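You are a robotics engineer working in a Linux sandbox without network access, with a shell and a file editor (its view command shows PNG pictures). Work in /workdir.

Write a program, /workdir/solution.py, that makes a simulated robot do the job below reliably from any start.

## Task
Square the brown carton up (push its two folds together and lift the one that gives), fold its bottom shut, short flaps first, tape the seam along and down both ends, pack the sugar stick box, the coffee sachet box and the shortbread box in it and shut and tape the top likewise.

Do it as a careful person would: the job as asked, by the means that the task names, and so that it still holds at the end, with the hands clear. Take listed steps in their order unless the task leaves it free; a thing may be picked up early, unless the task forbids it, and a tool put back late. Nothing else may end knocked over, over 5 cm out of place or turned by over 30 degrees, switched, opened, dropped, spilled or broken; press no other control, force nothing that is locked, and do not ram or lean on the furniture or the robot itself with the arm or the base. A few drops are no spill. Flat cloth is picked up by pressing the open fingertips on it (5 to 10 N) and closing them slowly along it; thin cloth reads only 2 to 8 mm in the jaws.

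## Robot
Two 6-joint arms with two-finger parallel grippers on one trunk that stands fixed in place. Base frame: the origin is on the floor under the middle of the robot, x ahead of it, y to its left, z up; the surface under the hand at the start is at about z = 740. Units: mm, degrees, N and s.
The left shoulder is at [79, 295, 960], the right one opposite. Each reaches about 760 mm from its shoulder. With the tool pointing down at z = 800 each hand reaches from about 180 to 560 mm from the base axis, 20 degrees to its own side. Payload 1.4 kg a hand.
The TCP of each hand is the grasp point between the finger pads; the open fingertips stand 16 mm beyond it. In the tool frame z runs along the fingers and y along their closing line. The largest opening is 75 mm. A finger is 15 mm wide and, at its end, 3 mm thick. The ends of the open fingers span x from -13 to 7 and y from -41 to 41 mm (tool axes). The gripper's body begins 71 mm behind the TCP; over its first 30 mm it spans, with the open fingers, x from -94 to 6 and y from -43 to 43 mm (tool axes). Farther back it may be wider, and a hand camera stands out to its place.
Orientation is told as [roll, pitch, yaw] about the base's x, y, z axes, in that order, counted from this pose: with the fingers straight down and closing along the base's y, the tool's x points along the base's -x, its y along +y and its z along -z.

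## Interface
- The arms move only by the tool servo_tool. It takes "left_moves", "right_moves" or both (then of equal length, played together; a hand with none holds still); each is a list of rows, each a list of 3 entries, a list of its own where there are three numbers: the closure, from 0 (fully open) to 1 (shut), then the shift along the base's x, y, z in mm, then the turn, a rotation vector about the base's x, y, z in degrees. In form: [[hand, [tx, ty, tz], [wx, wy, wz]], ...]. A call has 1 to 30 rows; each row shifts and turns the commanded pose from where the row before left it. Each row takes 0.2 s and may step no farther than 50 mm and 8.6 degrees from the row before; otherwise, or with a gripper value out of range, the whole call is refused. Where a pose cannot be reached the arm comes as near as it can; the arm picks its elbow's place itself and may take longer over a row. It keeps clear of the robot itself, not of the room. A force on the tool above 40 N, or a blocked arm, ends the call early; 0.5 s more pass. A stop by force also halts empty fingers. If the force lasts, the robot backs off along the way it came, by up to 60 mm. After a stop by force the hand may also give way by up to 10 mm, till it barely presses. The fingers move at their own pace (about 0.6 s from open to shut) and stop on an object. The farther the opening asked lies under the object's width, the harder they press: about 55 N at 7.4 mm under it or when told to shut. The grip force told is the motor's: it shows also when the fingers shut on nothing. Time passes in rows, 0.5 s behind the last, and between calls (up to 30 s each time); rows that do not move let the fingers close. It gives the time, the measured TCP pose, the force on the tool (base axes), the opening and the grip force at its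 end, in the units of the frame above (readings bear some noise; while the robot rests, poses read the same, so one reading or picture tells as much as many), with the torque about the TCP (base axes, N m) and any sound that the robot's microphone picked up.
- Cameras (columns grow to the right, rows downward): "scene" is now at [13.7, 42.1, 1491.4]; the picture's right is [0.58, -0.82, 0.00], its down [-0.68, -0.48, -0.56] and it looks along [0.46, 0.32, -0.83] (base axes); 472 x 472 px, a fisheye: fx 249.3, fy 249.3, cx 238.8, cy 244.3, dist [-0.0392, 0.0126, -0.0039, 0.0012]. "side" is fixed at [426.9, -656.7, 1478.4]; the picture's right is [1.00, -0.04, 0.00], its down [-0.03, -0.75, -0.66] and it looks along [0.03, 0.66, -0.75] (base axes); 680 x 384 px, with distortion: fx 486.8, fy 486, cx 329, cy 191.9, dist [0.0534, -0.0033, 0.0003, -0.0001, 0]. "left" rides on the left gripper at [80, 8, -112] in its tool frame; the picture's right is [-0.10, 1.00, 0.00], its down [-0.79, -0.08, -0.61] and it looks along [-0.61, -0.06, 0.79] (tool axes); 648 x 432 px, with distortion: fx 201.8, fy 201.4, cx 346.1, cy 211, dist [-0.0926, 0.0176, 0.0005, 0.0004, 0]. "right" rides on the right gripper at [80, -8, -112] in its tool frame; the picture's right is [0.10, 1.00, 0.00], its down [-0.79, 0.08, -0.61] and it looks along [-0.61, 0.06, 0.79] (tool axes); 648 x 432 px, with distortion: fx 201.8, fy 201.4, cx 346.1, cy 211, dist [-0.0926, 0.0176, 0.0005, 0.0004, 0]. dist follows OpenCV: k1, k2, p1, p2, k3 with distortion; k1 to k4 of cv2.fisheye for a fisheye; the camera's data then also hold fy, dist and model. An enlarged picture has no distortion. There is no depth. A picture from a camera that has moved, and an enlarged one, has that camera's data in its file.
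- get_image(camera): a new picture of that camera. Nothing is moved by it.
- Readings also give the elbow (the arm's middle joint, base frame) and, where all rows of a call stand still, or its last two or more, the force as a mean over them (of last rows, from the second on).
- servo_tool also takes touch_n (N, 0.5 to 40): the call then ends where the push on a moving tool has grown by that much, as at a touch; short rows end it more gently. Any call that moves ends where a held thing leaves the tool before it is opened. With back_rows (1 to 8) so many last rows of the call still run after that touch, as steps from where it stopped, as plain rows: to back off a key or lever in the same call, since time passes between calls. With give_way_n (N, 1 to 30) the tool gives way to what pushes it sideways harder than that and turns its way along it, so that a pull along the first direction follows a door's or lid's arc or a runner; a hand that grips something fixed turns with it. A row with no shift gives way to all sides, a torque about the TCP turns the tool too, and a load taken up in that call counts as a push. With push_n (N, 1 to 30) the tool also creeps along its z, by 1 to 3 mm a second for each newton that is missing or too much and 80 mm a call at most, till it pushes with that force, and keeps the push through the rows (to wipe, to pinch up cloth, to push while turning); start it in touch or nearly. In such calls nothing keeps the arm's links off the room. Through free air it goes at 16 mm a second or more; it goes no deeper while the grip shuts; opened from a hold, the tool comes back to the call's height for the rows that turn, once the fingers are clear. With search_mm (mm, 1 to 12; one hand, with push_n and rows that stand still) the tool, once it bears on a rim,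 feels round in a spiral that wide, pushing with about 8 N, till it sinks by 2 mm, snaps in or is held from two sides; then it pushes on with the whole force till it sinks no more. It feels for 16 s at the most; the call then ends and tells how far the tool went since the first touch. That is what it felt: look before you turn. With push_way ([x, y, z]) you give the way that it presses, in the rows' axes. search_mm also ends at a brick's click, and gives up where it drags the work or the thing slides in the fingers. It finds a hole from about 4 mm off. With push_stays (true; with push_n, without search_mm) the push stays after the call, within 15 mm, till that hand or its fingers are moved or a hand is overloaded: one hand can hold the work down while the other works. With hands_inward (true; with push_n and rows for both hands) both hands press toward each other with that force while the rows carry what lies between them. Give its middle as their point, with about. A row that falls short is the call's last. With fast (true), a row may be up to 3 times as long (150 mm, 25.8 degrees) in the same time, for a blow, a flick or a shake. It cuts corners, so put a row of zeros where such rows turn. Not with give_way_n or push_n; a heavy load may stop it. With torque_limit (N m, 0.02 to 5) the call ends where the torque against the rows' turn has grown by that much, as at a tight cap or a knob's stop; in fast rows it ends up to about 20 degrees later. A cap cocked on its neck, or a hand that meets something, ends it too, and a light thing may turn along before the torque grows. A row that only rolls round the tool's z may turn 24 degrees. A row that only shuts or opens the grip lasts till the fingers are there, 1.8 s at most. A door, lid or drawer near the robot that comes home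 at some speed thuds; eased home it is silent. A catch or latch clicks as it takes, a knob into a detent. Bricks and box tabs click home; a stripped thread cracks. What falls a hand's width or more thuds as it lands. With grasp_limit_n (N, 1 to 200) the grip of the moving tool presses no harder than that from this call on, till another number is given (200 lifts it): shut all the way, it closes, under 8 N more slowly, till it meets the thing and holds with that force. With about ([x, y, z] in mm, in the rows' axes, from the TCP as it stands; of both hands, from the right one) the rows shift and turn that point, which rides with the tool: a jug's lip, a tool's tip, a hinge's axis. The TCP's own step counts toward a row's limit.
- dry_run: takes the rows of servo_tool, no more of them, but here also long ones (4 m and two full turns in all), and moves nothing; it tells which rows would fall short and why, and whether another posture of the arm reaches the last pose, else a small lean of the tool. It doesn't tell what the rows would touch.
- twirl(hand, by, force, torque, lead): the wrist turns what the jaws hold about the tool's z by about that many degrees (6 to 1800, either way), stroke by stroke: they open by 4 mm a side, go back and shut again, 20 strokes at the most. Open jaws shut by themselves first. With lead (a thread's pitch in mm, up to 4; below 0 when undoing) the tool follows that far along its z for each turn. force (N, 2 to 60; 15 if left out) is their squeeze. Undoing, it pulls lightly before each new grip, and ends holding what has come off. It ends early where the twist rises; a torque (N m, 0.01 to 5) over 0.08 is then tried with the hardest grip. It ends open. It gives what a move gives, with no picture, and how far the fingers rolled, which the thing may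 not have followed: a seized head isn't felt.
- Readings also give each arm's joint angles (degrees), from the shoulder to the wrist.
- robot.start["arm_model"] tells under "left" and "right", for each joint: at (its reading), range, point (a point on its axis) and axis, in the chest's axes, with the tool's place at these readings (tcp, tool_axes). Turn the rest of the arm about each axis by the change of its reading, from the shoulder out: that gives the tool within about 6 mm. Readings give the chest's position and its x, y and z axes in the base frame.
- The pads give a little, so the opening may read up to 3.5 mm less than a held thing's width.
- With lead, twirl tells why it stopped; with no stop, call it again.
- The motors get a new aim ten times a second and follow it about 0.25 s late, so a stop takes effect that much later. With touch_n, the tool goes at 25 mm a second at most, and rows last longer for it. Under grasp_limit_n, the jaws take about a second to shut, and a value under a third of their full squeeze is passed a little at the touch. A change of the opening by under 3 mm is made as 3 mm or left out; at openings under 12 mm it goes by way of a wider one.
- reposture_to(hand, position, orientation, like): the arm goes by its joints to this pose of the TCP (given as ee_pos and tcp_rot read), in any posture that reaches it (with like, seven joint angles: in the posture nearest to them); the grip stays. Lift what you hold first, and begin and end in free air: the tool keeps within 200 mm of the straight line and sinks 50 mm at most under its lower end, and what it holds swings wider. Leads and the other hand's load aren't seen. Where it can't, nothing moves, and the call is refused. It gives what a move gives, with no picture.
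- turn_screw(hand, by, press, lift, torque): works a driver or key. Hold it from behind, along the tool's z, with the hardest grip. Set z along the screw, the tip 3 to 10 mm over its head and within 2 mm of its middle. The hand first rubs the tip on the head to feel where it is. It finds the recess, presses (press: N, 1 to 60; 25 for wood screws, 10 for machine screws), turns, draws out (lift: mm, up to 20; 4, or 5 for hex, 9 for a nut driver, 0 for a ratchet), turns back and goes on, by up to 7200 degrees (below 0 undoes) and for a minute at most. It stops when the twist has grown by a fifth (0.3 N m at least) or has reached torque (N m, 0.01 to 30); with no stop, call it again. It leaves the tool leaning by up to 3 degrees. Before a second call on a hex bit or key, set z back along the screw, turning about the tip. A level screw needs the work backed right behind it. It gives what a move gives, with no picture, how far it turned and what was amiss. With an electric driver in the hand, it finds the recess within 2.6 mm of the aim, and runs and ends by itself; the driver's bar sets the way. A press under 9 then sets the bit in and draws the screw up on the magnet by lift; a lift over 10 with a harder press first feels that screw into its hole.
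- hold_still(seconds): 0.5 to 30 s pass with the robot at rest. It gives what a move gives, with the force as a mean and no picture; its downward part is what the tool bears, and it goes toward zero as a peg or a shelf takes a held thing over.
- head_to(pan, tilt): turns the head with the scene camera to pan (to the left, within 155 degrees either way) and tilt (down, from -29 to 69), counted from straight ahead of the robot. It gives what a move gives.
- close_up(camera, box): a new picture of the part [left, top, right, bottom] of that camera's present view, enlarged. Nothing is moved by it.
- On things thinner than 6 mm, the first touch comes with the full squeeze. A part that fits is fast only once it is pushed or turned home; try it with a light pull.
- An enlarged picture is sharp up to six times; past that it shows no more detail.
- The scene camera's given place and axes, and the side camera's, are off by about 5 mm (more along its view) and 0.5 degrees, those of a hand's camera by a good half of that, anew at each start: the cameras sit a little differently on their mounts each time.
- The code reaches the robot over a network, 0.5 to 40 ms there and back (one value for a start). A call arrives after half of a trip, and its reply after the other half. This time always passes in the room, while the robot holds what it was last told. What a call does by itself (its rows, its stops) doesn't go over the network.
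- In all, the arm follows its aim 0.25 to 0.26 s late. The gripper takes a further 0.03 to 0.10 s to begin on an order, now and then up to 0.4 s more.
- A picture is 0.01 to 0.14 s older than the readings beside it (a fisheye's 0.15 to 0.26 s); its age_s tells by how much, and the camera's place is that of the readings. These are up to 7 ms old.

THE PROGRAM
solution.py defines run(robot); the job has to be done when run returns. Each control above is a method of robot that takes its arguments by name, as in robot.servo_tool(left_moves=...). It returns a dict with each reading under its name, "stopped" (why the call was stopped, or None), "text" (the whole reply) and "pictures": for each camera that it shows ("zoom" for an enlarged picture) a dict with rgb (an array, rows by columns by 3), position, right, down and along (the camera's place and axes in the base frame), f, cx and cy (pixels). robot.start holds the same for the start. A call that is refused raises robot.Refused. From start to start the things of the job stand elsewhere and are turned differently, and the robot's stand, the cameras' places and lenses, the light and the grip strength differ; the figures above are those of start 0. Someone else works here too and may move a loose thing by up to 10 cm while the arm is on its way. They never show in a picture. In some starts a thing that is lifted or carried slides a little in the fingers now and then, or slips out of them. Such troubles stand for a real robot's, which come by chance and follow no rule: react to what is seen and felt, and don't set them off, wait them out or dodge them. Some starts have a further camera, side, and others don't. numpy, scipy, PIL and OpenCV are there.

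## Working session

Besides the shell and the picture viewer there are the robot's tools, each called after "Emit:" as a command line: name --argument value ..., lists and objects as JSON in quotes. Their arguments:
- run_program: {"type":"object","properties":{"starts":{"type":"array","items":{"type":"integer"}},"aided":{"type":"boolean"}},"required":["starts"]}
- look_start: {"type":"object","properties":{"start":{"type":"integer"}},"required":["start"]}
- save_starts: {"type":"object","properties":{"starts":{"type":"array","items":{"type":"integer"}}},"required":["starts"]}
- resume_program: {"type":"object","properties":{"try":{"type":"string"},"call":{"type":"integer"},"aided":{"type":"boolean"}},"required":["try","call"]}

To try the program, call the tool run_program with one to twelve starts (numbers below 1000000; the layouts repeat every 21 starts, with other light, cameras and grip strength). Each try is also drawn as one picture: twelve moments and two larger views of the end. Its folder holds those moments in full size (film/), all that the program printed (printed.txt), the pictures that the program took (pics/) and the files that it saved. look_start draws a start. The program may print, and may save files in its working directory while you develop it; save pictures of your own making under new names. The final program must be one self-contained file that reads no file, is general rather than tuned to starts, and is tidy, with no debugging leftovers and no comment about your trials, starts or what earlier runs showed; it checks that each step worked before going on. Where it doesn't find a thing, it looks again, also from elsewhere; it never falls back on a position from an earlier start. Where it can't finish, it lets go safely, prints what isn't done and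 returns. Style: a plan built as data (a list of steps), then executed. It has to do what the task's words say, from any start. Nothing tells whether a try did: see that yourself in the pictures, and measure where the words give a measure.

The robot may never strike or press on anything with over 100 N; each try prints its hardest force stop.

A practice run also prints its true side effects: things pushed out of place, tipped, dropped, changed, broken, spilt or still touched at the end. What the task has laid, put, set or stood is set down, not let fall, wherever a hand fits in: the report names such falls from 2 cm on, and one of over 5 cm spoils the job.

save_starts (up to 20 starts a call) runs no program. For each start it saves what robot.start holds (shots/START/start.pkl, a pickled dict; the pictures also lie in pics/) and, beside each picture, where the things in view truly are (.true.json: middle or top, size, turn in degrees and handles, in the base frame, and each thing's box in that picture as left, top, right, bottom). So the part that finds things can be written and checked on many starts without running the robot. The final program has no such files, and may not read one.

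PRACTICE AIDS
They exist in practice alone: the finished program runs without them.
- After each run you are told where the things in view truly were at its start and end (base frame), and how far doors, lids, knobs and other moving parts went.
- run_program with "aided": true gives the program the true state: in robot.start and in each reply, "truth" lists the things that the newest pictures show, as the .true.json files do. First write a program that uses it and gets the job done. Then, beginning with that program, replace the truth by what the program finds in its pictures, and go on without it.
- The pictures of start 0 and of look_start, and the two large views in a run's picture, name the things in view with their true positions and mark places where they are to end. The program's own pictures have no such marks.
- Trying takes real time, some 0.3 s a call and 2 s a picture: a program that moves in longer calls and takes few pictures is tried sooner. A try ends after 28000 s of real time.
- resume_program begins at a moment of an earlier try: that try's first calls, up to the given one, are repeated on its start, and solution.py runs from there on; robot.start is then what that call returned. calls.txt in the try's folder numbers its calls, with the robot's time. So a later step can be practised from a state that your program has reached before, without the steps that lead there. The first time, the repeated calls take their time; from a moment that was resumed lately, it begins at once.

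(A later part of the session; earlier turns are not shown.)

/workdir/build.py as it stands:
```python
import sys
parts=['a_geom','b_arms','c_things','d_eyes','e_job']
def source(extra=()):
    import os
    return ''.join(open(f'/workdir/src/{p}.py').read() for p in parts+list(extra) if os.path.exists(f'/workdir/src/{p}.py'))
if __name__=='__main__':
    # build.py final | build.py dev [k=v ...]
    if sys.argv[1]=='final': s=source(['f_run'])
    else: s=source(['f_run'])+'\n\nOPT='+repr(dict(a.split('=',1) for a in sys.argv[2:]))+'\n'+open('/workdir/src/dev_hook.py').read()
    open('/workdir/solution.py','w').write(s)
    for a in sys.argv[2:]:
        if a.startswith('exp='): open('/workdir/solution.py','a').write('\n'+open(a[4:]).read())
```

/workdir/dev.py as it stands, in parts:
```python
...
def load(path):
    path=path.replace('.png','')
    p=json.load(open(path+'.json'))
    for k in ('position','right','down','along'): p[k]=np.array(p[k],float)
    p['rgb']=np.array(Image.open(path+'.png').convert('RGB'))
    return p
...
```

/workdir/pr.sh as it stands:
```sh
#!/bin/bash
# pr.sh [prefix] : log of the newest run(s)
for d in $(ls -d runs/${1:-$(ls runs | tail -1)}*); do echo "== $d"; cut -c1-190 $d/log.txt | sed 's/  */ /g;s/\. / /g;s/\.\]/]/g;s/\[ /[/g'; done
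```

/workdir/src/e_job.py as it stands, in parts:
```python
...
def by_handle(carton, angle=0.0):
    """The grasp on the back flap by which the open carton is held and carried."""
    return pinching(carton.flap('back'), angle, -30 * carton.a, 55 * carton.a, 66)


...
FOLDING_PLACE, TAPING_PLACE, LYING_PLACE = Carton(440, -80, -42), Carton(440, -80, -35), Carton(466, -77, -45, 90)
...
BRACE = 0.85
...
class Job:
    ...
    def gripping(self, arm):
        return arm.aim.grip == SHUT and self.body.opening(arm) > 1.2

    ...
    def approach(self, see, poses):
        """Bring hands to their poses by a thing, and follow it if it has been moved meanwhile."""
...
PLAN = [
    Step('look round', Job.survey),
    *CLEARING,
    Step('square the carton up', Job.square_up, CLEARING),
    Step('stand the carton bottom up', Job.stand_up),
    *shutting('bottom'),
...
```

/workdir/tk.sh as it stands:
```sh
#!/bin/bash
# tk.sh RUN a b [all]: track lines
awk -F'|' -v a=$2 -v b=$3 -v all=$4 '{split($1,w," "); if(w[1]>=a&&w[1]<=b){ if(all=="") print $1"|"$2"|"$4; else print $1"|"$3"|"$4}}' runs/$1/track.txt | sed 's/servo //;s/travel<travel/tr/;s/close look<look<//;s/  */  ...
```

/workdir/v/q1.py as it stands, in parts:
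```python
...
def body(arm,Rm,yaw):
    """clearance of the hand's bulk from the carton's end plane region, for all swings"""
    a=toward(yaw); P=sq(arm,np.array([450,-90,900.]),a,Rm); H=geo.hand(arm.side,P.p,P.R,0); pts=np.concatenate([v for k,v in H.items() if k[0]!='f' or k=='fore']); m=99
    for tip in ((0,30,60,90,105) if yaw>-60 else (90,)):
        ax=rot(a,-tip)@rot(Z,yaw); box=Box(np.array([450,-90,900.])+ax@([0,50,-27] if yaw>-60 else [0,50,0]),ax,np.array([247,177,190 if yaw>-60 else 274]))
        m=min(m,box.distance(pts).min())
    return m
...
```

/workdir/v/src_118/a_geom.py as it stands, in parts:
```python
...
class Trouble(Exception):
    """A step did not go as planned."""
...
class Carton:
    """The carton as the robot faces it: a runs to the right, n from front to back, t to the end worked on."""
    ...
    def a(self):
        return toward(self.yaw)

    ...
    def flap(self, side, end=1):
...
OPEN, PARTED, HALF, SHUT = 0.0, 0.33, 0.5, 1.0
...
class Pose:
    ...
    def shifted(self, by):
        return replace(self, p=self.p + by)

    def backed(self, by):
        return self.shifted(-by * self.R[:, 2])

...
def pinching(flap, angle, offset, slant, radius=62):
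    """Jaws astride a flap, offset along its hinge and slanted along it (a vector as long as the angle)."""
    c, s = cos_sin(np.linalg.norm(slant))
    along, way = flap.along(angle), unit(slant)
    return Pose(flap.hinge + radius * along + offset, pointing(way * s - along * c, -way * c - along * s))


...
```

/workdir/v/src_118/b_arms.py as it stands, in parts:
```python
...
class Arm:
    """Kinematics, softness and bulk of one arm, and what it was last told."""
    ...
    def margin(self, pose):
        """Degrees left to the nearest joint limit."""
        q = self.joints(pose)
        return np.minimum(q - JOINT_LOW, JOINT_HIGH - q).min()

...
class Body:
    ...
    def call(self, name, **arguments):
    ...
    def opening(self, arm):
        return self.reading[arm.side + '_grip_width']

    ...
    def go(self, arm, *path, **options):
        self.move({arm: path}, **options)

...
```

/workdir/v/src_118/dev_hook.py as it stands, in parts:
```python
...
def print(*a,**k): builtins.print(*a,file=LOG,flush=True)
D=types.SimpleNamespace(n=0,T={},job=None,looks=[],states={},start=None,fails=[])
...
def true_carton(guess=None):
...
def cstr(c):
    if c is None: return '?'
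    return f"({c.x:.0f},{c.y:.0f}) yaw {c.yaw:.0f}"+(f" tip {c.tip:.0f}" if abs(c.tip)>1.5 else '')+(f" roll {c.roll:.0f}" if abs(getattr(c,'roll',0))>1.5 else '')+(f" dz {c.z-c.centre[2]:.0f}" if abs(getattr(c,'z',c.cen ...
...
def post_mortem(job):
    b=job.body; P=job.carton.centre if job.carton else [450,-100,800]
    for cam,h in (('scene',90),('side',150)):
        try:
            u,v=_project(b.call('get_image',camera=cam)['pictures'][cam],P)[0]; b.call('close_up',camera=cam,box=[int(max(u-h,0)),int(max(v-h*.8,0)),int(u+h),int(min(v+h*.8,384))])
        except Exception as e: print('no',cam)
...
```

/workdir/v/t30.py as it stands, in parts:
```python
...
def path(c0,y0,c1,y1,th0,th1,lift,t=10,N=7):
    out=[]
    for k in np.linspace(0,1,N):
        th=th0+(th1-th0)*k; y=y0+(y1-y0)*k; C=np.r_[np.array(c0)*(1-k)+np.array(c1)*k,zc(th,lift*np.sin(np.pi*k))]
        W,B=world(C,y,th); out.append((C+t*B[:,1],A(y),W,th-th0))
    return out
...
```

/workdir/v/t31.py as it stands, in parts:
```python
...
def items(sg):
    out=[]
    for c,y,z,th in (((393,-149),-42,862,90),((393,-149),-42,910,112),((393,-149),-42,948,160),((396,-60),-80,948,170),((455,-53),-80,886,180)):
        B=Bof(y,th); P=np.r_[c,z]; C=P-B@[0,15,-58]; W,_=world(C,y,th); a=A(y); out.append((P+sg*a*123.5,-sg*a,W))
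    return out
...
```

View /workdir/v/a.png

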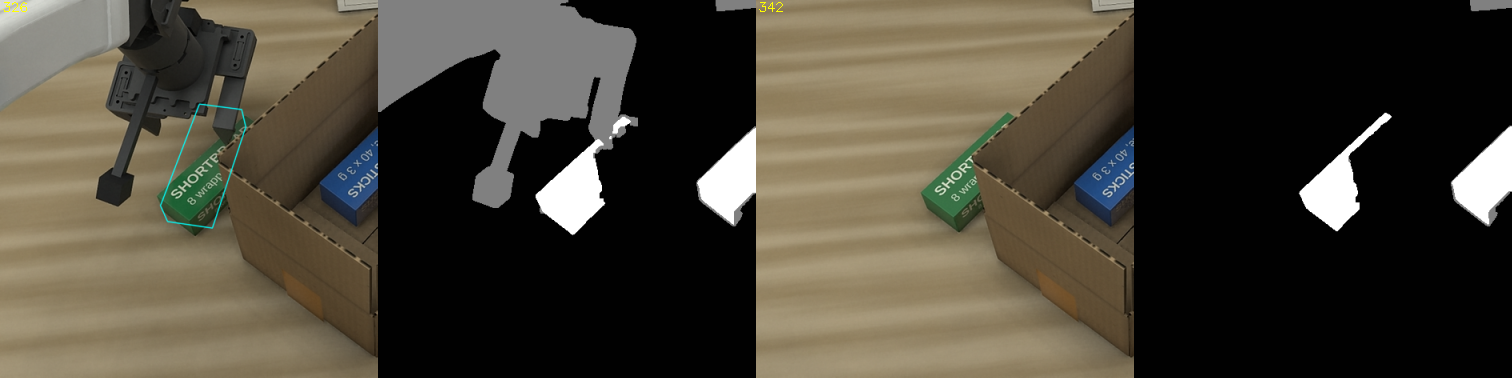

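```bash
cd /workdir && ./pr.sh 122_start11 | head -30; ./tk.sh 122_start11 52 90
```

```text
== runs/122_start11
 see 7 calibrate [0.8 1.8 3.6] [-0.37, -0.1, 0.32]
 see 8 room 240.0 502.0 [(array([830., -135]), np.float64(490.0))]
0 #11 t=8 look round: (370,-222) yaw -88 tip 90 al 2 
1 #26 t=36 set the goods ready: (370,-222) yaw -88 tip 90 al 2 
2 #36 t=56 slide the carton into place: (420,-224) yaw -80 tip 90 al 2 
3 #58 t=131 square the carton up: (396,-98) yaw -80 tip 90 al 94 
4 #70 t=166 stand the carton bottom up: (477,-61) yaw -29 al 79 l-2 
5 #80 t=183 lay the tape gun ready: (477,-61) yaw -29 al 79 l-2 
FAILED fold the left bottom flap: the left hand has not got the flap (jaws at 33.3 mm) | 86 (484,-54) yaw -20 al 75 b9
Could not fold the left bottom flap: the left hand has not got the flap (jaws at 33.3 mm).
FAILED fold the left bottom flap: the left hand has not got the flap (jaws at 33.3 mm) | 101 (490,-46) yaw -12 al 75 b10
Could not fold the left bottom flap: the left hand has not got the flap (jaws at 33.3 mm).
FAILED fold the left bottom flap: the left hand has not got the flap (jaws at 33.3 mm) | 117 (494,-36) yaw -3 al 75 b10
Could not fold the left bottom flap: the left hand has not got the flap (jaws at 33.3 mm).
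FAILED fold the left bottom flap: the left hand has not got the flap (jaws at 33.3 mm) | 133 (494,-26) yaw 6 al 75 b10
Could not fold the left bottom flap: the left hand has not got the flap (jaws at 33.3 mm).
FAILED fold the left bottom flap: the left hand has not got the flap (jaws at 33.3 mm) | 149 (494,-17) yaw 14 al 76 b11
Could not fold the left bottom flap: the left hand has not got the flap (jaws at 33.3 mm).
Not done: fold the left bottom flap, fold the right bottom flap, fold the long bottom flaps, hold the bottom shut, take the tape gun to the bottom, tape the bottom, lay the tape gun beside t
52 tr<park | (400,-116) yaw -80 tip 90 | l[263,522,982]75 r[419,-237,918]0
53 square_up | (387,-46) yaw -80 tip 90 al 135 | l[262,522,982]75 r[394,-122,860]0
54 hold_ wait<square_up | (387,-46) yaw -80 tip 90 al 135 | l[262,521,981]75 r[395,-121,860]0
55 square_up | (394,-84) yaw -80 tip 90 al 103 | l[262,521,981]75 r[416,-214,904]0
56 square_up | (396,-98) yaw -80 tip 90 al 94 | l[262,521,981]75 r[427,-260,964]0
57 tr<park | (396,-98) yaw -80 tip 90 al 94 | l[262,521,981]75 r[262,-521,980]75
58 carton | (396,-98) yaw -80 tip 90 al 94 ? | l[262,521,981]75 r[262,-521,980]75
59 carton | (396,-98) yaw -80 tip 90 al 94 ? | l[262,521,981]75 r[262,-521,980]75
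60 carton | (396,-98) yaw -80 tip 90 al 94 ? | l[262,521,981]75 r[262,-521,980]75
61 tr<approach | (396,-98) yaw -80 tip 90 al 94 | l[329,51,1177]75 r[262,-521,980]75
62 tr<approach | (396,-98) yaw -80 tip 90 al 94 | l[222,-28,932]75 r[262,-521,980]75
63 carton | (396,-98) yaw -80 tip 90 al 94 | l[222,-28,932]75 r[262,-521,980]75
64 hook_flap<stand_up | (482,-118) yaw -93 tip 66 al 72 | l[420,-52,1054]75 r[262,-521,980]75
65 shut_on_flap<hook_flap<stand_up | (483,-117) yaw -92 tip 63 dz -7 al 73 b-8 | l[407,-56,1038]4 r[262,-521,980]75
66 stand_up | (488,-92) yaw -42 roll 5 dz 11 al 76 | l[472,11,1024]3 r[262,-521,980]75
67 stand_up | (488,-98) yaw -42 roll 3 dz 4 al 76 l-5 b3 | l[475,6,1015]3 r[262,-521,980]75
68 leave_flap<stand_up | (476,-61) yaw -29 al 79 l-2 | l[422,53,1043]33 r[262,-520,980]75
69 tr<park | (477,-61) yaw -29 al 79 l-2 | l[261,523,981]75 r[262,-520,980]75
70 carton | (477,-61) yaw -29 al 79 l-2? | l[261,523,981]75 r[262,-520,980]75
71 gun | (477,-61) yaw -29 al 79 l-2? | l[261,523,981]75 r[262,-520,980]75
72 gun | (477,-61) yaw -29 al 79 l-2? | l[261,523,981]75 r[262,-520,980]75
73 tr<approach | (477,-61) yaw -29 al 79 l-2? | l[261,523,981]75 r[447,-519,833]75
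74 gun | (477,-61) yaw -29 al 79 l-2? | l[261,523,981]75 r[447,-519,833]75
75 take_gun<move_gun<lay_gun_ready | (477,-61) yaw -29 al 79 l-2? | l[261,523,981]75 r[496,-511,771]75
76 take_gun<move_gun<lay_gun_ready | (477,-61) yaw -29 al 79 l-2? | l[261,523,981]75 r[497,-511,771]22
77 move_gun<lay_gun_ready | (477,-61) yaw -29 al 79 l-2? | l[261,523,981]75 r[446,-472,773]22
78 leave_gun<move_gun<lay_gun_ready | (477,-61) yaw -29 al 79 l-2? | l[261,523,981]75 r[443,-471,845]60
79 tr<park | (477,-61) yaw -29 al 79 l-2? | l[261,523,981]75 r[262,-522,979]75
80 gun | (477,-61) yaw -29 al 79 l-2? | l[261,523,981]75 r[262,-522,979]75
81 carton | (477,-61) yaw -29 al 79 l-2? | l[261,523,981]75 r[262,-522,979]75
82 tr<approach | (477,-61) yaw -29 al 79 | l[367,77,1319]75 r[261,-522,979]75
83 tr<approach | (477,-61) yaw -29 al 79 | l[448,52,1038]75 r[261,-522,979]75
84 carton | (477,-61) yaw -29 al 79 | l[448,52,1038]75 r[261,-522,979]75
85 take_flap<take_handle<fold_left_flap | (477,-61) yaw -29 al 79 | l[500,21,997]75 r[261,-522,979]75
86 shut_on_flap<take_flap<take_handle | (484,-54) yaw -20 al 75 b9 | l[500,20,998]33 r[261,-522,979]75
87 get_i post_mortem | (484,-54) yaw -20 al 75 b9 | l[500,20,998]33 r[261,-522,979]75
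88 close post_mortem | (484,-54) yaw -20 al 75 b9 | l[500,20,998]33 r[261,-522,979]75
89 get_i post_mortem | (484,-54) yaw -20 al 75 b9 | l[500,20,998]33 r[261,-522,979]75
90 close post_mortem | (484,-54) yaw -20 al 75 b9 | l[500,20,998]33 r[261,-522,979]75
```

```bash
cd /workdir && cat v/x2.py; sed -n 80,92p runs/122_start11/calls.txt | cut -c1-250; ls runs/122_start11 runs/122_start11/pics | head -40; python3 -c "
import pickle;print(sorted(pickle.load(open('runs/122_start11/states.pkl','rb'))))"
```

```text
def tape_seam(self):
    left, carton, draw = self.left, self.carton, self.draw
    a, n, end = carton.a, carton.n, LENGTH / 2 + BOARD + ROLLER_RADIUS
    self.bring_roller((end + 14, -62, -22))
    self.bring_roller((end + 10, -56, -22))
    draw((end, -55, -22), (end, -54, -22, -5 * a), step=5)
    for z in range(-50,0,4): draw((end, z, -22, -6 * a), step=4)
PLAN[11].action=tape_seam
80 183.0 s close_up
81 183.2 s close_up
82 190.3 s servo_tool
83 193.3 s servo_tool
84 193.3 s close_up
85 195.4 s servo_tool
86 201.1 s servo_tool
87 201.1 s get_image
88 201.2 s close_up
89 201.2 s get_image
90 201.2 s close_up
91 202.8 s servo_tool
92 204.7 s servo_tool
runs/122_start11:
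calls.txt
film
film.png
log.txt
looks.pkl
pics
printed.txt
solution.py
states.pkl
track.txt

runs/122_start11/pics:
000_left.json
000_left.png
000_right.json
000_right.png
000_scene.json
000_scene.png
000_side.json
000_side.png
005_scene.json
005_scene.png
006_zoom.json
006_zoom.png
007_zoom.json
007_zoom.png
008_zoom.json
008_zoom.png
009_zoom.json
009_zoom.png
010_zoom.json
010_zoom.png
011_zoom.json
011_zoom.png
012_zoom.json
012_zoom.png
013_zoom.json
013_zoom.png
014_zoom.json
[11, 26, 36, 58, 70, 80]
```

```bash
cd /workdir && cat > v/x3.py <<'EOF'
def test(self):
    left,b=self.left,self.body
    carton = self.approach(self.see_carton, lambda carton: {self.left: by_handle(carton).backed(75).gripping(OPEN)})
    pose=by_handle(carton); print('carton',cstr(carton))
    self.go(left, pose.backed(70).gripping(OPEN), pose.gripping(OPEN))
    def pics():
        b.call('get_image',camera='left'); post_mortem(self); print(D.n,cstr(true_carton(self.carton)),b.opening(left),b.reading['left_finger_force'])
    pics()
    for g in (.3,.45,.55,.65,.8,1):
        self.go(left,pose.gripping(g),grasp_limit_n=200); print(g,b.opening(left),b.reading['left_finger_force'],cstr(true_carton(self.carton)))
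    print(b.reading['text']); pics()
PLAN[6].action=test
EOF
python3 build.py dev resume=122_start11 steps=1 exp=v/x3.py
```

```text
(no output)
```

Emit:
resume_program --try "122_start11" --call 80 --aided true

```text
start 11: the program ran to its end; ended at 201 s after 26 calls; force stops 0; side effects: order carton back bottom is still touched; picture: runs/123_start11/film.png
truly, at the start (base frame, mm): brown carton middle [366.0, -137.0, 742.0], turned -88.0 degrees; sugar stick box middle [342.0, 131.0, 758.0], turned -89.0 degrees; brown carton inside top [321.0, -139.0, 828.0], turned -88.0 degrees; coffee sachet box middle [489.0, 90.0, 760.0], turned -80.0 degrees; shortbread box middle [533.0, 239.0, 757.0], turned -163.0 degrees; brown carton left wall middle [364.0, -102.0, 749.0], turned to 2.0 degrees (shut 90.0, open 0.0); brown carton front bottom flap middle [272.0, -141.0, 742.0], turned to 0.0 degrees (shut 90.0, open 0.0); brown carton left bottom flap middle [274.0, -106.0, 749.0], turned to 0.0 degrees (shut 90.0, open 0.0); brown carton front top flap middle [459.0, -133.0, 742.0], turned to 0.0 degrees (shut 90.0, open 0.0); brown carton left top flap middle [454.0, -98.0, 749.0], turned to 0.0 degrees (shut 90.0, open 0.0); brown carton back wall middle [373.0, -306.0, 752.0], turned to 178.0 degrees (shut 90.0, open 0.0); brown carton back bottom flap middle [279.0, -310.0, 752.0], turned to 0.0 degrees (shut 90.0, open 0.0); brown carton back top flap middle [467.0, -303.0, 752.0], turned to 0.0 degrees (shut 90.0, open 0.0); red tape gun middle [540.0, -490.0, 769.0], turned 9.0 degrees
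truly, at the end (base frame, mm): brown carton middle [435.0, -124.0, 876.0], turned -21.0 degrees; sugar stick box middle [342.0, 131.0, 758.0], turned -89.0 degrees; brown carton inside top [466.0, -43.0, 922.0], turned -21.0 degrees; coffee sachet box middle [549.0, 103.0, 760.0], turned -45.0 degrees; shortbread box middle [533.0, 239.0, 757.0], turned -163.0 degrees; brown carton back bottom flap middle [532.0, 12.0, 971.0], turned to 8.9 degrees (shut 90.0, open 0.0); brown carton back wall middle [535.0, 19.0, 878.0], turned to 104.5 degrees (shut 90.0, open 0.0); brown carton left bottom flap middle [370.0, -9.0, 967.0], turned to -1.5 degrees (shut 90.0, open 0.0); brown carton right bottom flap middle [599.0, -97.0, 967.0], turned to -0.0 degrees (shut 90.0, open 0.0); brown carton left wall middle [372.0, -9.0, 877.0], turned to 75.5 degrees (shut 90.0, open 0.0); brown carton front bottom flap middle [435.0, -124.0, 970.0], turned to 0.1 degrees (shut 90.0, open 0.0); brown carton right wall middle [599.0, -96.0, 877.0], turned to 75.5 degrees (shut 90.0, open 0.0); brown carton back top flap middle [535.0, 19.0, 784.0], turned to -0.2 degrees (shut 90.0, open 0.0); brown carton left top flap middle [372.0, -8.0, 787.0], turned to 0.7 degrees (shut 90.0, open 0.0); brown carton right top flap middle [599.0, -96.0, 787.0], turned to 0.0 degrees (shut 90.0, open 0.0); brown carton front top flap middle [436.0, -123.0, 783.0], turned to 0.0 degrees (shut 90.0, open 0.0)
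truly, parts that move: brown carton left wall turns from 90 (shut) to 0 (open) degrees: 2 at the start, 2 to 135 on the way, 75.5 at the end; brown carton front bottom flap turns from 90 (shut) to 0 (open) degrees: 0 at the start, 0 to 0.1 on the way, 0.1 at the end; brown carton left bottom flap turns from 90 (shut) to 0 (open) degrees: 0 at the start, -4.7 to 0 on the way, -1.5 at the end; brown carton front top flap turns from 90 (shut) to 0 (open) degrees: 0 at the start, 0 to 5.3 on the way, 0 at the end; brown carton left top flap turns from 90 (shut) to 0 (open) degrees: 0 at the start, 0 to 3.3 on the way, 0.7 at the end; brown carton back wall turns from 90 (shut) to 0 (open) degrees: 178 at the start, 45 to 178 on the way, 104.5 at the end; brown carton back bottom flap turns from 90 (shut) to 0 (open) degrees: 0 at the start, -8.3 to 8.9 on the way, 8.9 at the end; brown carton back top flap turns from 90 (shut) to 0 (open) degrees: 0 at the start, -0.2 to 0.4 on the way, -0.2 at the end
0 troubles | 6 #101 t=201 fold the left bottom flap: (485,-52)  | stops 0
```

```bash
cd /workdir && ./pr.sh 123; ls runs/123_start11/pics/*.png; cat > v/sh.py <<'EOF'
"""sh.py RUN [scale] [cols] [names...]: contact sheet of a run's pictures"""
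import sys,glob,cv2,numpy as np
run=sys.argv[1]; H=int(sys.argv[2]); cols=int(sys.argv[3]); fs=sorted(glob.glob(f'/workdir/runs/{run}/pics/*.png'))
sel=[f for n in sys.argv[4:] for f in fs if n in f.split('/')[-1]]
ims=[]
for f in sel:
    im=cv2.imread(f); im=cv2.resize(im,(int(im.shape[1]*H/im.shape[0]),H),interpolation=cv2.INTER_CUBIC); cv2.putText(im,f.split('/')[-1][:-4],(3,14),0,.5,(0,255,255),1); ims.append(im)
rows=[np.hstack(ims[i:i+cols]) for i in range(0,len(ims),cols)]; W=max(r.shape[1] for r in rows)
cv2.imwrite('/workdir/v/a.png',np.vstack([np.pad(r,((0,0),(0,W-r.shape[1]),(0,0))) for r in rows]))
EOF
```

```text
== runs/123_start11
resumed 122_start11 80
carton (473,-58) yaw -28 al 78 
90 (477,-61) yaw -29 al 79 74.6 0.1
0.3 52.5 0.1 (477,-61) yaw -29 al 79 
0.45 41.6 0.1 (475,-64) yaw -27 al 78 
0.55 34.6 6.6 (482,-60) yaw -23 al 77 b6
0.65 33.3 48.6 (485,-52) yaw -21 al 76 b9
0.8 33.3 49.2 (485,-52) yaw -21 al 76 b9
1 33.3 48.9 (485,-52) yaw -21 al 76 b9
time_s: 200.9
left_ee_pos: [499.8, 21.6, 997.1]
left_tcp_rot: [-0.2, -54.9, -28.5]
left_wrist_force: [-2.7, 0.2, 1.1]
left_mean force: [-2.9, 0.78, -0.23]
left_moment: [-0.07, 0.08, 0.0]
left_grip_width: 33.3
left_finger_force: 48.9
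left_joint angles: [33.3, 17.7, 0.0, 95.2, 12.3, 93.7, 2.8]
left_elbow: [143.9, 245.0, 1210.9]
right_ee_pos: [261.1, -521.7, 979.3]
right_tcp_rot: [0.4, -25.1, -24.9]
right_wrist_force: [1.4, 0.6, -0.7]
right_mean force: [0.32, -0.36, 0.05]
right_moment: [0.01, -0.03, 0.0]
right_grip_width: 74.9
right_finger_force: 0.0
right_joint angles: [-50.5, -6.3, 0.0, 111.4, 52.2, 79.1, -23.5]
right_elbow: [54.0, -293.0, 1222.1]
left joints allow a turn about the tool's z of: [120.0, -110.0]
chest position: [-0.0, -0.0, 960.0]
chest axes: [[1.0, 0.0, 0.0], [0.0, 1.0, 0.0], [0.0, 0.0, 1.0]]
head pan, tilt: [-8.0, 52.0]
101 (485,-52) yaw -21 al 76 b9 33.3 48.9
6 #101 t=201 fold the left bottom flap: (485,-52) yaw -21 al 76 b9 
runs/123_start11/pics/102_zoom.png
runs/123_start11/pics/103_zoom.png
runs/123_start11/pics/107_zoom.png
runs/123_start11/pics/109_left.png
runs/123_start11/pics/110_scene.png
runs/123_start11/pics/111_zoom.png
runs/123_start11/pics/112_side.png
runs/123_start11/pics/113_zoom.png
runs/123_start11/pics/120_left.png
runs/123_start11/pics/121_scene.png
runs/123_start11/pics/122_zoom.png
runs/123_start11/pics/123_side.png
runs/123_start11/pics/124_zoom.png
runs/123_start11/pics/125_scene.png
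runs/123_start11/pics/126_zoom.png
runs/123_start11/pics/127_side.png
runs/123_start11/pics/128_zoom.png
runs/123_start11/pics/129_zoom.png
```

```bash
cd /workdir && python3 v/sh.py 123_start11 400 3 109 111 113 120 122 124
```

```text
(no output)
```

View /workdir/v/a.png

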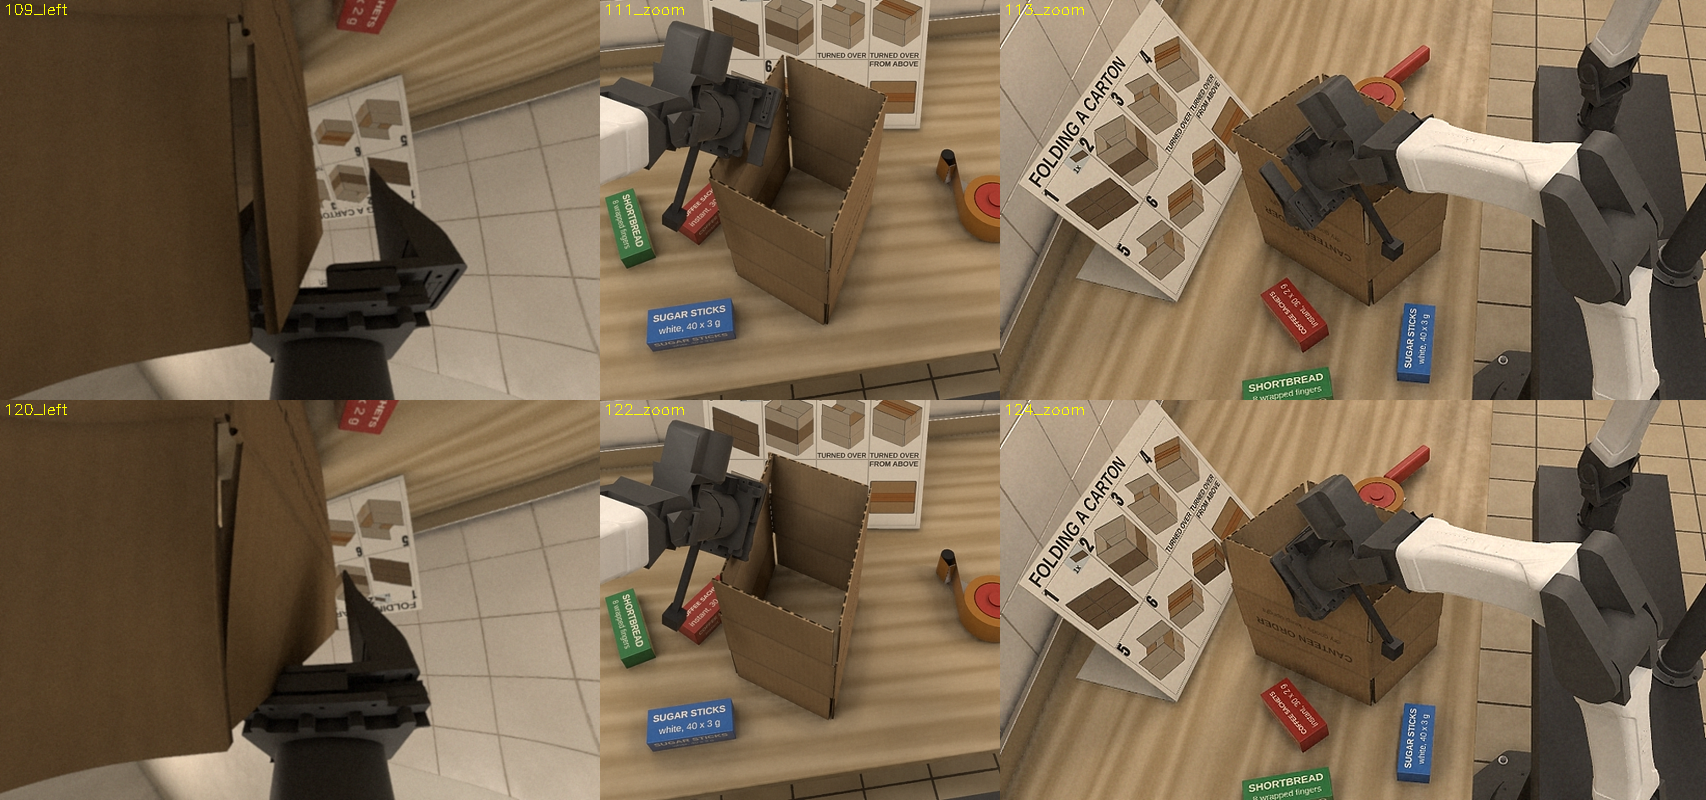

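```bash
cd /workdir && cat dry2.py | head -70; cat vis.py | head -40
```

```text
"""offline run of the plan with a fake robot and perfect eyes"""
import sys,json,glob,types,warnings; sys.path.insert(0,'/workdir'); warnings.simplefilter('ignore')
import build,numpy as np
from scipy.spatial import cKDTree
import geo
M=types.ModuleType('sol'); sys.modules['sol']=M; exec(compile(build.source(),'sol','exec'),M.__dict__); globals().update({k:v for k,v in M.__dict__.items() if not k.startswith('__')})
np.set_printoptions(precision=1,suppress=True,linewidth=200)
EDGE=dict(enumerate([(250,735),(260,520),(200,600),(245,530),(295,440),(330,530),(240,600),(210,620),(340,470),(205,500),(265,550),(225,520),(300,520),(205,600),(340,540),(270,500),(270,500),(200,520),(230,600),(215,600),(270,460)]))
def truth(s):
    T={}
    for f in glob.glob(f'/workdir/shots/{s}/pics/*.true.json'):
        for t in json.load(open(f))['things']: T[t['name']]=t
    return T
def flat_truth(T):
    if 'brown carton left wall' in T and 'brown carton right wall' in T:
        l,r=[np.array(T['brown carton '+k+' wall']['centre']) for k in ('left','right')]; c=(l+r)/2
        return Carton(c[0],c[1],heading(r-l),90.,2.)
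    for side,u in (('front',-85),('left',-120),('right',120),('back',85)):
        for end,t in (('bottom',-92),('top',92)):
            k=f'brown carton {side} {end} flap'
            if k in T:
                yaw=wrapped(heading(T[k]['axis'])+90,180)-90; c=np.array(T[k]['centre'])-u*toward(yaw)-t*toward(yaw+90); return Carton(c[0],c[1],yaw,90.,2.)
class FakeEyes:
    S=1
    def __init__(s,body): s.T=truth(s.S)
    def room(s): return types.SimpleNamespace(front=EDGE[s.S][0],left=EDGE[s.S][1],fixtures=[])
    def carton(s,g,any):
        if g: return g
        return flat_truth(s.T)
    def goods(s,g,any): return {k:g[k] or on_table(*s.T[k]['centre'][:2],s.T[k]['yaw'],GOODS[k]) for k in g}
    def gun(s,g,any): return g or on_table(602,-500,18,GUN_SIZE)
    def bare_seam(s,c): return 0
    def shows_inside(s,c,n): return n not in JOB[0].goods
    def roller(s,h,p,a,c): return p,a
    def __getattr__(s,n): return lambda *a,**k: True
RealEyes=M.Eyes; M.Eyes=FakeEyes
def gap(L,R):
    A=geo.hand('left',L.p,L.R,75*(1-L.grip)); B=geo.hand('right',R.p,R.R,75*(1-R.grip)); fat=lambda k:16 if k in('wrist','fore') else 0
    if np.linalg.norm(L.p-R.p)>520: return (99,)
    return min((round(cKDTree(P).query(Q)[0].min()-fat(k)-fat(m)),k,m) for k,P in A.items() for m,Q in B.items())
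class Fake:
    class Refused(Exception): pass
    def __init__(s):
        s.t=0; s.start={'text':'','stopped':None,'pictures':{}}
        for h,p in (('left',[330,220,1000]),('right',[270,-60,960])): s.start.update({h+'_ee_pos':p,h+'_tcp_rot':[0,0,0],h+'_grip_width':75})
    def servo_tool(s,**k):
        s.t+=.5+.2*max(len(k.get(h+'_moves',[])) for h in ('left','right')); return dict(s.start,text='heard: rip, snap')
    def hold_still(s,seconds): s.t+=seconds; return s.start
import os
LOG=[]; CHECK=True; FING='FING' in os.environ
_move=Body.move
def line():
    f=sys._getframe(2); out=[]
    while f:
        if f.f_code.co_filename=='sol' and f.f_code.co_name not in('go','move','travel'): out.append(f'{f.f_code.co_name}:{f.f_lineno}')
        f=f.f_back
    return '<'.join(out[:2])
def move(s,paths,**k):
    job=JOB[0]; where=line(); cur={a:a.pose for a in s.arms}; aim={a:a.aim for a in s.arms}; worst={'m':(99,),'gap':(99,),'body':(99,),'err':(0,),'gun':(99,),'handle':(99,)}; hit={}
    for i in range(max(map(len,paths.values()))):
        for a,p in paths.items():
            q=p[min(i,len(p)-1)]; m=a.margin(q); worst['m']=min(worst['m'],(round(m),a.side,i,'q%d'%np.argmin(np.minimum(a.joints(q)-JOINT_LOW,JOINT_HIGH-a.joints(q)))))
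            if m<0: LOG.append((where,worst,hit)); raise Trouble(f'reach {where} {worst["m"]}')
            prev=aim[a]; cur[a]=q; aim[a]=a.command(q); worst['err']=max(worst['err'],(round(np.linalg.norm(aim[a].p-q.p)),a.side))
            mid=Pose((prev.p+aim[a].p)/2,turned(turn_between(prev.R,aim[a].R)/2)@prev.R)
            worst['m']=min(worst['m'],(round(a.margin(aim[a])),a.side,i,'cmd'),(round(a.margin(mid)),a.side,i,'mid'))
            worst['body']=min(worst['body'],(round(min(geo.body(a.side,x.p,x.R) for x in (q,aim[a]))),a.side))
            if CHECK and job.carton and not (s.opening(a)<6 and q.grip==1 and s.holding.get(a)):
                Hn=geo.hand(a.side,q.p,q.R,75*(1-q.grip))
                for j,b in enumerate(job.carton.panels()):
import sys; sys.path.insert(0,'/workdir')
from dry2 import *
from looks import *
import time
H=open('/workdir/src/dev_hook.py').read()
D=types.SimpleNamespace(T={})
exec(H[H.index('def true_carton'):H.index('def record')]+H[H.index('def unplain'):H.index('#EYES')]+H[H.index('def true_gun'):H.index('def roller_str')])
def withtruth(L,T=None):
    D.T=dict(T or {})
    for l in L:
        D.T.update(l['truth']); l['g']=unplain(l['guess']); g=l['g'] if isinstance(l['g'],Carton) else None
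        if g is None and l['kind']!='carton': g=next((unplain(k['guess']) for k in L if k['kind']=='carton' and k['n']>=l['n']-1 and k['guess']),None)
        l['c']=true_carton(g) if l['truth'] else None; l['T']=dict(D.T)
    return L
def woodof(l):
    v=View(l['pic'],np.zeros(6)); m=v.cover([on_table(550,100,0,(380,700,1)).points()])>0
    return np.r_[np.median(v.tone[m],0),np.median(v.light[m])]
def draw(im,v,solids,col=(0,255,255)):
    im=np.ascontiguousarray(im.copy())
    for s in solids: cv2.polylines(im,[cv2.convexHull((v.pixels(s)*16).astype(np.int32))],True,col,1,cv2.LINE_AA,4)
    return im
GC=dict(zip(GOODS,('blue','red','green')))
def truecam(L):
    """camera mount that makes true things fit"""
    wood=woodof([l for l in L if l['kind']=='goods'][0]); terms=[]
    for l in L:
        if not l['truth']: continue
        v=View(l['pic'],np.zeros(6),wood)
        if l['kind']=='goods' and len(terms)<6:
            for k in GOODS:
                t=l['T'][k]; terms.append((l['pic'],(v.shows(GC[k])*2.-1)*~v.shows('grey'),[on_table(*t['centre'][:2],t['yaw'],GOODS[k]).points()]))
        if l['kind']=='carton' and l['reading']['left_ee_pos'][1]>480 and l['reading']['right_ee_pos'][1]<-480 and l['c']:
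            terms.append((l['pic'],v.cardness(),[b.points() for b in l['c'].panels()]))
    vs=[View(p,np.zeros(6),wood) for p,_,_ in terms]; base=[(v.position,v.axes) for v in vs]
    def score(m):
        t=0
        for v,(p,A),(_,e,s) in zip(vs,base,terms): v.position=p+m[:3]; v.axes=turned(m[3:]/10)@A; t+=v.total(e,s)/np.sqrt(len(s))
        return t-(m**2).sum()*.5
    m=np.zeros(6)
    for k in range(3): m,_=climb(score,m,np.full(6,5.-k),400)
```

```bash
cd /workdir && sed -n 70,130p dry2.py; cat > v/t1.py <<'EOF'
import sys; sys.path.insert(0,'/workdir')
from dry2 import *
L=Arm('left')
def bh(c,sl,r=66,u=-30): return pinching(c.flap('back'),0,u*c.a,sl*c.a,r)
cases={'fold':FOLDING_PLACE,'foldF':replace(FOLDING_PLACE,floored=True),'far':Carton(490,-60,-30),'far2':Carton(490,-110,-60),'near':Carton(400,-80,-50),'lyingF':replace(LYING_PLACE,floored=True),
 'lyingF-':Carton(440,-77,-50,90,floored=True),'tube':Carton(430,-98,-78,90),'tube-':Carton(396,-98,-80,90),'tube+':Carton(460,-98,-78,90),'tube35':Carton(440,-98,-78,55),'tube35b':Carton(480,-110,-80,55)}
for k,c in cases.items():
    print(k.ljust(8),*[f'{sl}:({L.margin(bh(c,sl)):.0f},{L.margin(bh(c,sl).backed(75)):.0f},{L.margin(bh(c,sl).shifted(22*Z)):.0f})' for sl in (35,40,45,50,55,60)])
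EOF
python3 v/t1.py
```

```text
                for j,b in enumerate(job.carton.panels()):
                    for nm,P in Hn.items():
                        d=b.distance(P).min()
                        if nm[0]=='f' and nm!='fore':
                            if FING and d<2: key=f'{a.side[0]}F/{SIDES[j//3][0]}{"Wud"[j%3]}'; hit[key]=min(hit.get(key,99),round(d))
                        elif d<5: key=f'{a.side[0]}{nm}/{SIDES[j//3][0]}{"Wud"[j%3]}'; hit[key]=min(hit.get(key,99),round(d))
        if CHECK:
            worst['gap']=min(worst['gap'],gap(aim[s.left],aim[s.right]))
            if len(s.right.load):
                G=s.right.load; P=cur[s.right].p+G[:,:3]@cur[s.right].R.T; L=cur[s.left]
                worst['gun']=min(worst['gun'],(round((cKDTree(np.concatenate(list(geo.hand('left',L.p,L.R,75*(1-L.grip)).values()))).query(P)[0]-G[:,3]).min()),))
                pl=s.left.chain(s.left.joints(L))[2]; Q=np.r_[np.linspace(pl[1],pl[2],15),np.linspace(pl[2],pl[3],15)]
                worst['handle']=min(worst['handle'],(round((cKDTree(Q).query(P)[0]-G[:,3]).min()-36),))
    LOG.append((where,worst,hit)); _move(s,paths,**k)
REAL=(Body.measured,Body.opening); Body.move=move; Body.holding={}
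Body.measured=lambda s,a:a.pose.relaxed() if a.pose else Pose(np.array(s.reading[a.side+'_ee_pos'],float),DOWN,0)
def opening(s,a):
    f=sys._getframe(1).f_code.co_name
    return {'shut_on_flap':2.8,'take_gun':21.8,'take_box':50,'idle':2.8 if a.aim and a.aim.grip==1 else 75}.get(f,75)
Body.opening=opening
JOB=[None]
_drag=Job.drag_nearer
def drag(job,name):
    P=[]; go=job.go
    def spy(arm,*p,**k): P.append(p[0].p+p[0].R@TIP); go(arm,*p,**k)
    job.go=spy; _drag(job,name); job.go=go; b=job.goods[name]; d=(P[-1]-P[0])*[1,1,0]; e=(P[0]-b.centre)*[1,1,0]; r=np.linalg.norm(e)
    w=np.exp(-np.linalg.norm(d)/60); e2=unit(unit(e)*w+unit(d)*(1-w)); c=P[-1]-e2*r
    job.goods[name]=on_table(c[0],c[1],heading(e2),b.size); print('    drag',name,b.centre[:2],'->',c[:2])
Job.drag_nearer=drag
_put=Job.put_box
def put(job,name,place,lean): print('    carry',name,job.box_in_hand[1].centre[:2],'->',place.centre[:2],round(heading(place.axes[:,0]))); _put(job,name,place,lean)
Job.put_box=put
def show():
    for w,x,hit in LOG:
        out=[f'{k}{v}' for k,v in x.items() if (v[0]>95 if k=='err' else v[0]<{'m':4,'gap':35,'body':5,'gun':20,'handle':25}[k])]
        if out or hit: print('   ',w,*out,hit or '')
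    LOG.clear()
def newjob(S):
    FakeEyes.S=S; r=Fake(); job=Job(r); JOB[0]=job; return job,r
def run(S,upto=99,quiet=False):
    job,r=newjob(S)
    for st in M.PLAN[:upto]:
        name=st.name
        try: st.action(job)
        except Trouble as e: show(); print(S,name,'TROUBLE',e); return
        show()
        if not quiet: print(S,name,'t=%.0f'%r.t)
if __name__=='__main__':
    for S in sys.argv[2:]: run(int(S),int(sys.argv[1]),len(sys.argv)>3)
fold     35:(39,29,34) 40:(49,40,44) 45:(59,50,54) 50:(68,60,63) 55:(76,69,72) 60:(70,62,74)
foldF    35:(58,49,54) 40:(67,59,63) 45:(77,69,72) 50:(70,62,73) 55:(64,55,67) 60:(59,47,61)
far      35:(38,28,32) 40:(48,39,43) 45:(58,50,53) 50:(67,60,62) 55:(77,70,72) 60:(73,64,77)
far2     35:(-33,-35,-44) 40:(-14,-10,-25) 45:(17,28,-5) 50:(36,45,27) 55:(48,57,42) 60:(57,58,52)
near     35:(41,30,36) 40:(50,40,45) 45:(59,49,54) 50:(68,59,63) 55:(72,67,72) 60:(66,59,70)
lyingF   35:(4,-142,4) 40:(9,0,9) 45:(14,5,14) 50:(19,10,19) 55:(24,15,24) 60:(21,15,24)
lyingF-  35:(6,-108,6) 40:(10,2,10) 45:(15,6,15) 50:(21,11,21) 55:(18,13,21) 60:(15,9,19)
tube     35:(7,0,11) 40:(5,-3,9) 45:(2,-7,7) 50:(0,-11,5) 55:(-2,-14,3) 60:(-4,-18,1)
tube-    35:(4,-2,9) 40:(2,-6,6) 45:(-1,-10,4) 50:(-3,-14,2) 55:(-5,-18,0) 60:(-7,-21,-2)
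tube+    35:(8,1,12) 40:(6,-3,10) 45:(4,-6,8) 50:(2,-10,6) 55:(-0,-13,5) 60:(-2,-16,3)
tube35   35:(59,54,59) 40:(64,59,64) 45:(63,55,63) 50:(60,50,61) 55:(56,45,60) 60:(53,41,56)
tube35b  35:(63,61,63) 40:(61,63,61) 45:(60,60,60) 50:(59,55,59) 55:(58,51,58) 60:(58,48,58)
```

```bash
cd /workdir && ./pr.sh 122_start12 | head -24 | cut -c1-150; ./tk.sh 122_start12 100 135 | cut -c1-130
```

```text
== runs/122_start12
 see 7 calibrate [1.4 -3.4 -2.8] [0.49, -0.25, -0.12]
 see 8 room 288.0 606.0 [(array([870., -105]), np.float64(470.0))]
0 #11 t=12 look round: (495,-100) yaw -90 tip 90 al 2 
1 #12 t=12 set the goods ready: (495,-100) yaw -90 tip 90 al 2 
2 #21 t=33 slide the carton into place: (456,-190) yaw -80 tip 90 al 2 
3 #45 t=112 square the carton up: (436,-68) yaw -79 tip 90 al 94 
 see 50 carton (442,-78) yaw -79 tip 90 al 101 TRUE (436,-68) yaw -79 tip 90 al 94 
4 #57 t=147 stand the carton bottom up: (421,-76) yaw -42 al 87 
5 #67 t=163 lay the tape gun ready: (421,-76) yaw -42 al 87 
6 #98 t=231 fold the left bottom flap: (437,-87) yaw -39 tip -2 l89 r21 
7 #126 t=299 fold the right bottom flap: (429,-168) yaw -45 tip -15 l89 r73 f15 b-2 
 see 127 carton moved (440,-80) yaw -42 l86 r86 f37 -> (436,-173) yaw -50 l86 r86 f37 TRUE (429,-168) yaw -45 tip -15 l89 r73 f15 b-2
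 see 129 carton (436,-173) yaw -50 l86 r86 f37 TRUE (429,-168) yaw -45 tip -15 l89 r73 f15 b-2
8 #145 t=339 fold the long bottom flaps: (418,-104) yaw -41 l89 r124 f7 b32 
FAILED hold the bottom shut: the flap is stuck | 157 (415,-110) yaw -40 l89 r128 f-13 b50
Could not hold the bottom shut: the flap is stuck.
 tips -9.0 -10.5
9 #190 t=407 hold the bottom shut: (471,-89) yaw -13 l89 r89 f2 b49 
 see 203 carton moved (409,-125) yaw -37 l86 r86 f90 b90 -> (471,-91) yaw -14 l86 r86 f90 b90 TRUE (472,-89) yaw -13 l89 r89 f2 b49
 see 204 roller seen-read [-8.5 18.2 26.4] turn [2.1 1.7 3.5] err [-17.4 6.4 26.7]
 !! 204 ['lift_gun:1658', 'f:1941'] the right hand cannot reach [640 -141 1128]
FAILED take the tape gun to the bottom: the right hand cannot reach [640 -141 1128] | 204 (472,-89) yaw -13 l89 r89 f2 b49
Could not take the tape gun to the bottom: the right hand cannot reach [640 -141 1128].
100 take_flap<fold_right_flap | (436,-88) yaw -39 tip -3 l89 r21 | l[305,-75,992]75 r[519,-141,990]3
101 shut_on_flap<take_flap<fold_right_flap | (438,-88) yaw -39 tip -2 l89 r21 | l[309,-74,995]3 r[519,-141,990]3
102 bend<fold_right_flap | (436,-90) yaw -41 tip -3 l89 r10 | l[308,-74,995]3 r[526,-152,991]3
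103 leave_flap<fold_right_flap | (436,-92) yaw -41 tip -2 l89 r10 f2 | l[308,-74,995]3 r[495,-173,1028]34
104 tr<fold_right_flap | (435,-94) yaw -41 tip -2 l89 r10 f2 | l[308,-74,994]3 r[580,-141,1176]0
105 tr<fold_right_flap | (435,-94) yaw -41 tip -2 l89 r10 f2 | l[308,-75,994]3 r[585,-156,1010]0
106 push_flap<fold_right_flap | (435,-94) yaw -41 tip -2 l89 r10 f2 | l[308,-75,994]3 r[569,-140,1004]0
107 push_flap<fold_right_flap | (435,-95) yaw -42 tip -2 l89 r15 f2 | l[309,-75,994]3 r[562,-135,1002]0
108 push_flap<fold_right_flap | (435,-95) yaw -41 tip -2 l89 r29 | l[307,-77,994]3 r[547,-120,995]0
109 push_flap<fold_right_flap | (434,-96) yaw -42 tip -2 l89 r35 | l[306,-77,994]3 r[541,-115,992]0
110 push_flap<fold_right_flap | (434,-95) yaw -41 tip -2 l89 r42 | l[306,-77,994]3 r[534,-109,986]0
111 push_flap<fold_right_flap | (434,-95) yaw -41 tip -2 l89 r48 | l[307,-77,994]3 r[532,-106,981]0
112 push_flap<fold_right_flap | (434,-95) yaw -41 tip -2 l89 r52 | l[306,-77,994]3 r[529,-104,978]0
113 push_flap<fold_right_flap | (434,-95) yaw -41 tip -2 l89 r53 | l[306,-77,994]3 r[528,-103,977]0
114 push_flap<fold_right_flap | (434,-95) yaw -42 tip -2 l89 r60 | l[306,-76,993]3 r[526,-101,971]0
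115 push_flap<fold_right_flap | (434,-95) yaw -42 tip -2 l89 r62 | l[306,-76,993]3 r[525,-100,971]0
116 push_flap<fold_right_flap | (434,-95) yaw -42 tip -2 l89 r62 | l[306,-76,993]3 r[524,-100,970]0
117 push_flap<fold_right_flap | (430,-96) yaw -43 l89 r97 f3 | l[304,-76,990]3 r[515,-99,942]0
118 push_flap<fold_right_flap | (431,-96) yaw -43 l89 r129 f4 | l[305,-75,990]3 r[486,-104,895]0
119 push_flap<fold_right_flap | (434,-100) yaw -43 l89 r115 f4 | l[304,-75,990]3 r[476,-104,891]0
120 hold_ wait<fold_right_flap | (434,-100) yaw -43 l89 r114 f4 | l[305,-75,990]3 r[475,-104,891]0
121 bend<fold_right_flap | (437,-99) yaw -44 tip -3 l89 r110 f29 | l[332,-50,983]3 r[473,-102,890]0
122 fold_right_flap | (450,-104) yaw -43 tip -7 roll 3 dz 5 l89 r80 f26 | l[339,-50,991]3 r[513,-88,1029]0
123 bend<crease<fold_right_flap | (443,-136) yaw -43 tip -33 roll 12 dz 15 l89 r81 f30 | l[365,-33,997]3 r[513,-88,1029]0
124 hold_ wait<crease<fold_right_flap | (442,-136) yaw -43 tip -34 roll 12 dz 16 l89 r82 f31 | l[365,-33,996]3 r[513,-88,1028]0
125 bend<crease<fold_right_flap | (429,-149) yaw -46 tip -27 roll 9 dz 10 l89 r73 f16 | l[340,-57,1014]3 r[513,-88,1028]0
126 leave_flap<crease<fold_right_flap | (429,-168) yaw -45 tip -15 l89 r73 f15 b-2 | l[294,10,1002]34 r[513,-88,1028]0
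127 carton | (429,-168) yaw -45 tip -15 l89 r73 f15 b-2 | l[294,10,1002]34 r[513,-88,1028]0
128 tr<approach | (429,-168) yaw -45 tip -15 l89 r73 f15 b-2 | l[388,11,1020]75 r[513,-88,1028]0
129 carton | (429,-168) yaw -45 tip -15 l89 r73 f15 b-2 | l[388,11,1020]75 r[513,-88,1028]0
130 take_flap<fold_long_flaps | (429,-168) yaw -45 tip -15 l89 r73 f15 b-2 | l[436,-36,991]75 r[513,-88,1028]0
131 shut_on_flap<take_flap<fold_long_flaps | (418,-169) yaw -50 l89 r72 f14 b-2 | l[436,-37,991]3 r[513,-88,1028]0
132 fold_long_flaps | (394,-103) yaw -42 tip -2 l89 r72 f14 b-3 | l[397,34,990]3 r[512,-79,1029]0
133 tr<press_front_flap | (412,-90) yaw -38 tip -2 l89 r72 f14 b-2 | l[403,45,990]3 r[447,-184,1013]0
134 push_flap<press_front_flap<fold_long_flaps | (412,-90) yaw -38 l89 r72 f14 b-3 | l[403,45,990]3 r[457,-170,999]0
135 push_flap<press_front_flap<fold_long_flaps | (405,-93) yaw -39 l89 r72 f14 b-4 | l[397,39,991]3 r[462,-162,992]0
```

```bash
cd /workdir && cat > v/x3.py <<'EOF'
_pf=Job.push_flap
def pf(self,arm,touch,start,end,brace=BRACE):
    c=self.eyes.carton(replace(self.carton,flaps=dict(self.carton.flaps,right=10.)),False); print('seen',cstr(c))
    r=_pf(self,arm,touch,start,60,brace); self.body.call('get_image',camera=arm.side); post_mortem(self); 
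    r=_pf(self,arm,touch,60,73,brace); self.body.call('get_image',camera=arm.side); post_mortem(self)
    raise Trouble('x')
Job.push_flap=pf
EOF
python3 build.py dev resume=122_start12 steps=1 retry=0 v=push_flap exp=v/x3.py
```

```text
(no output)
```

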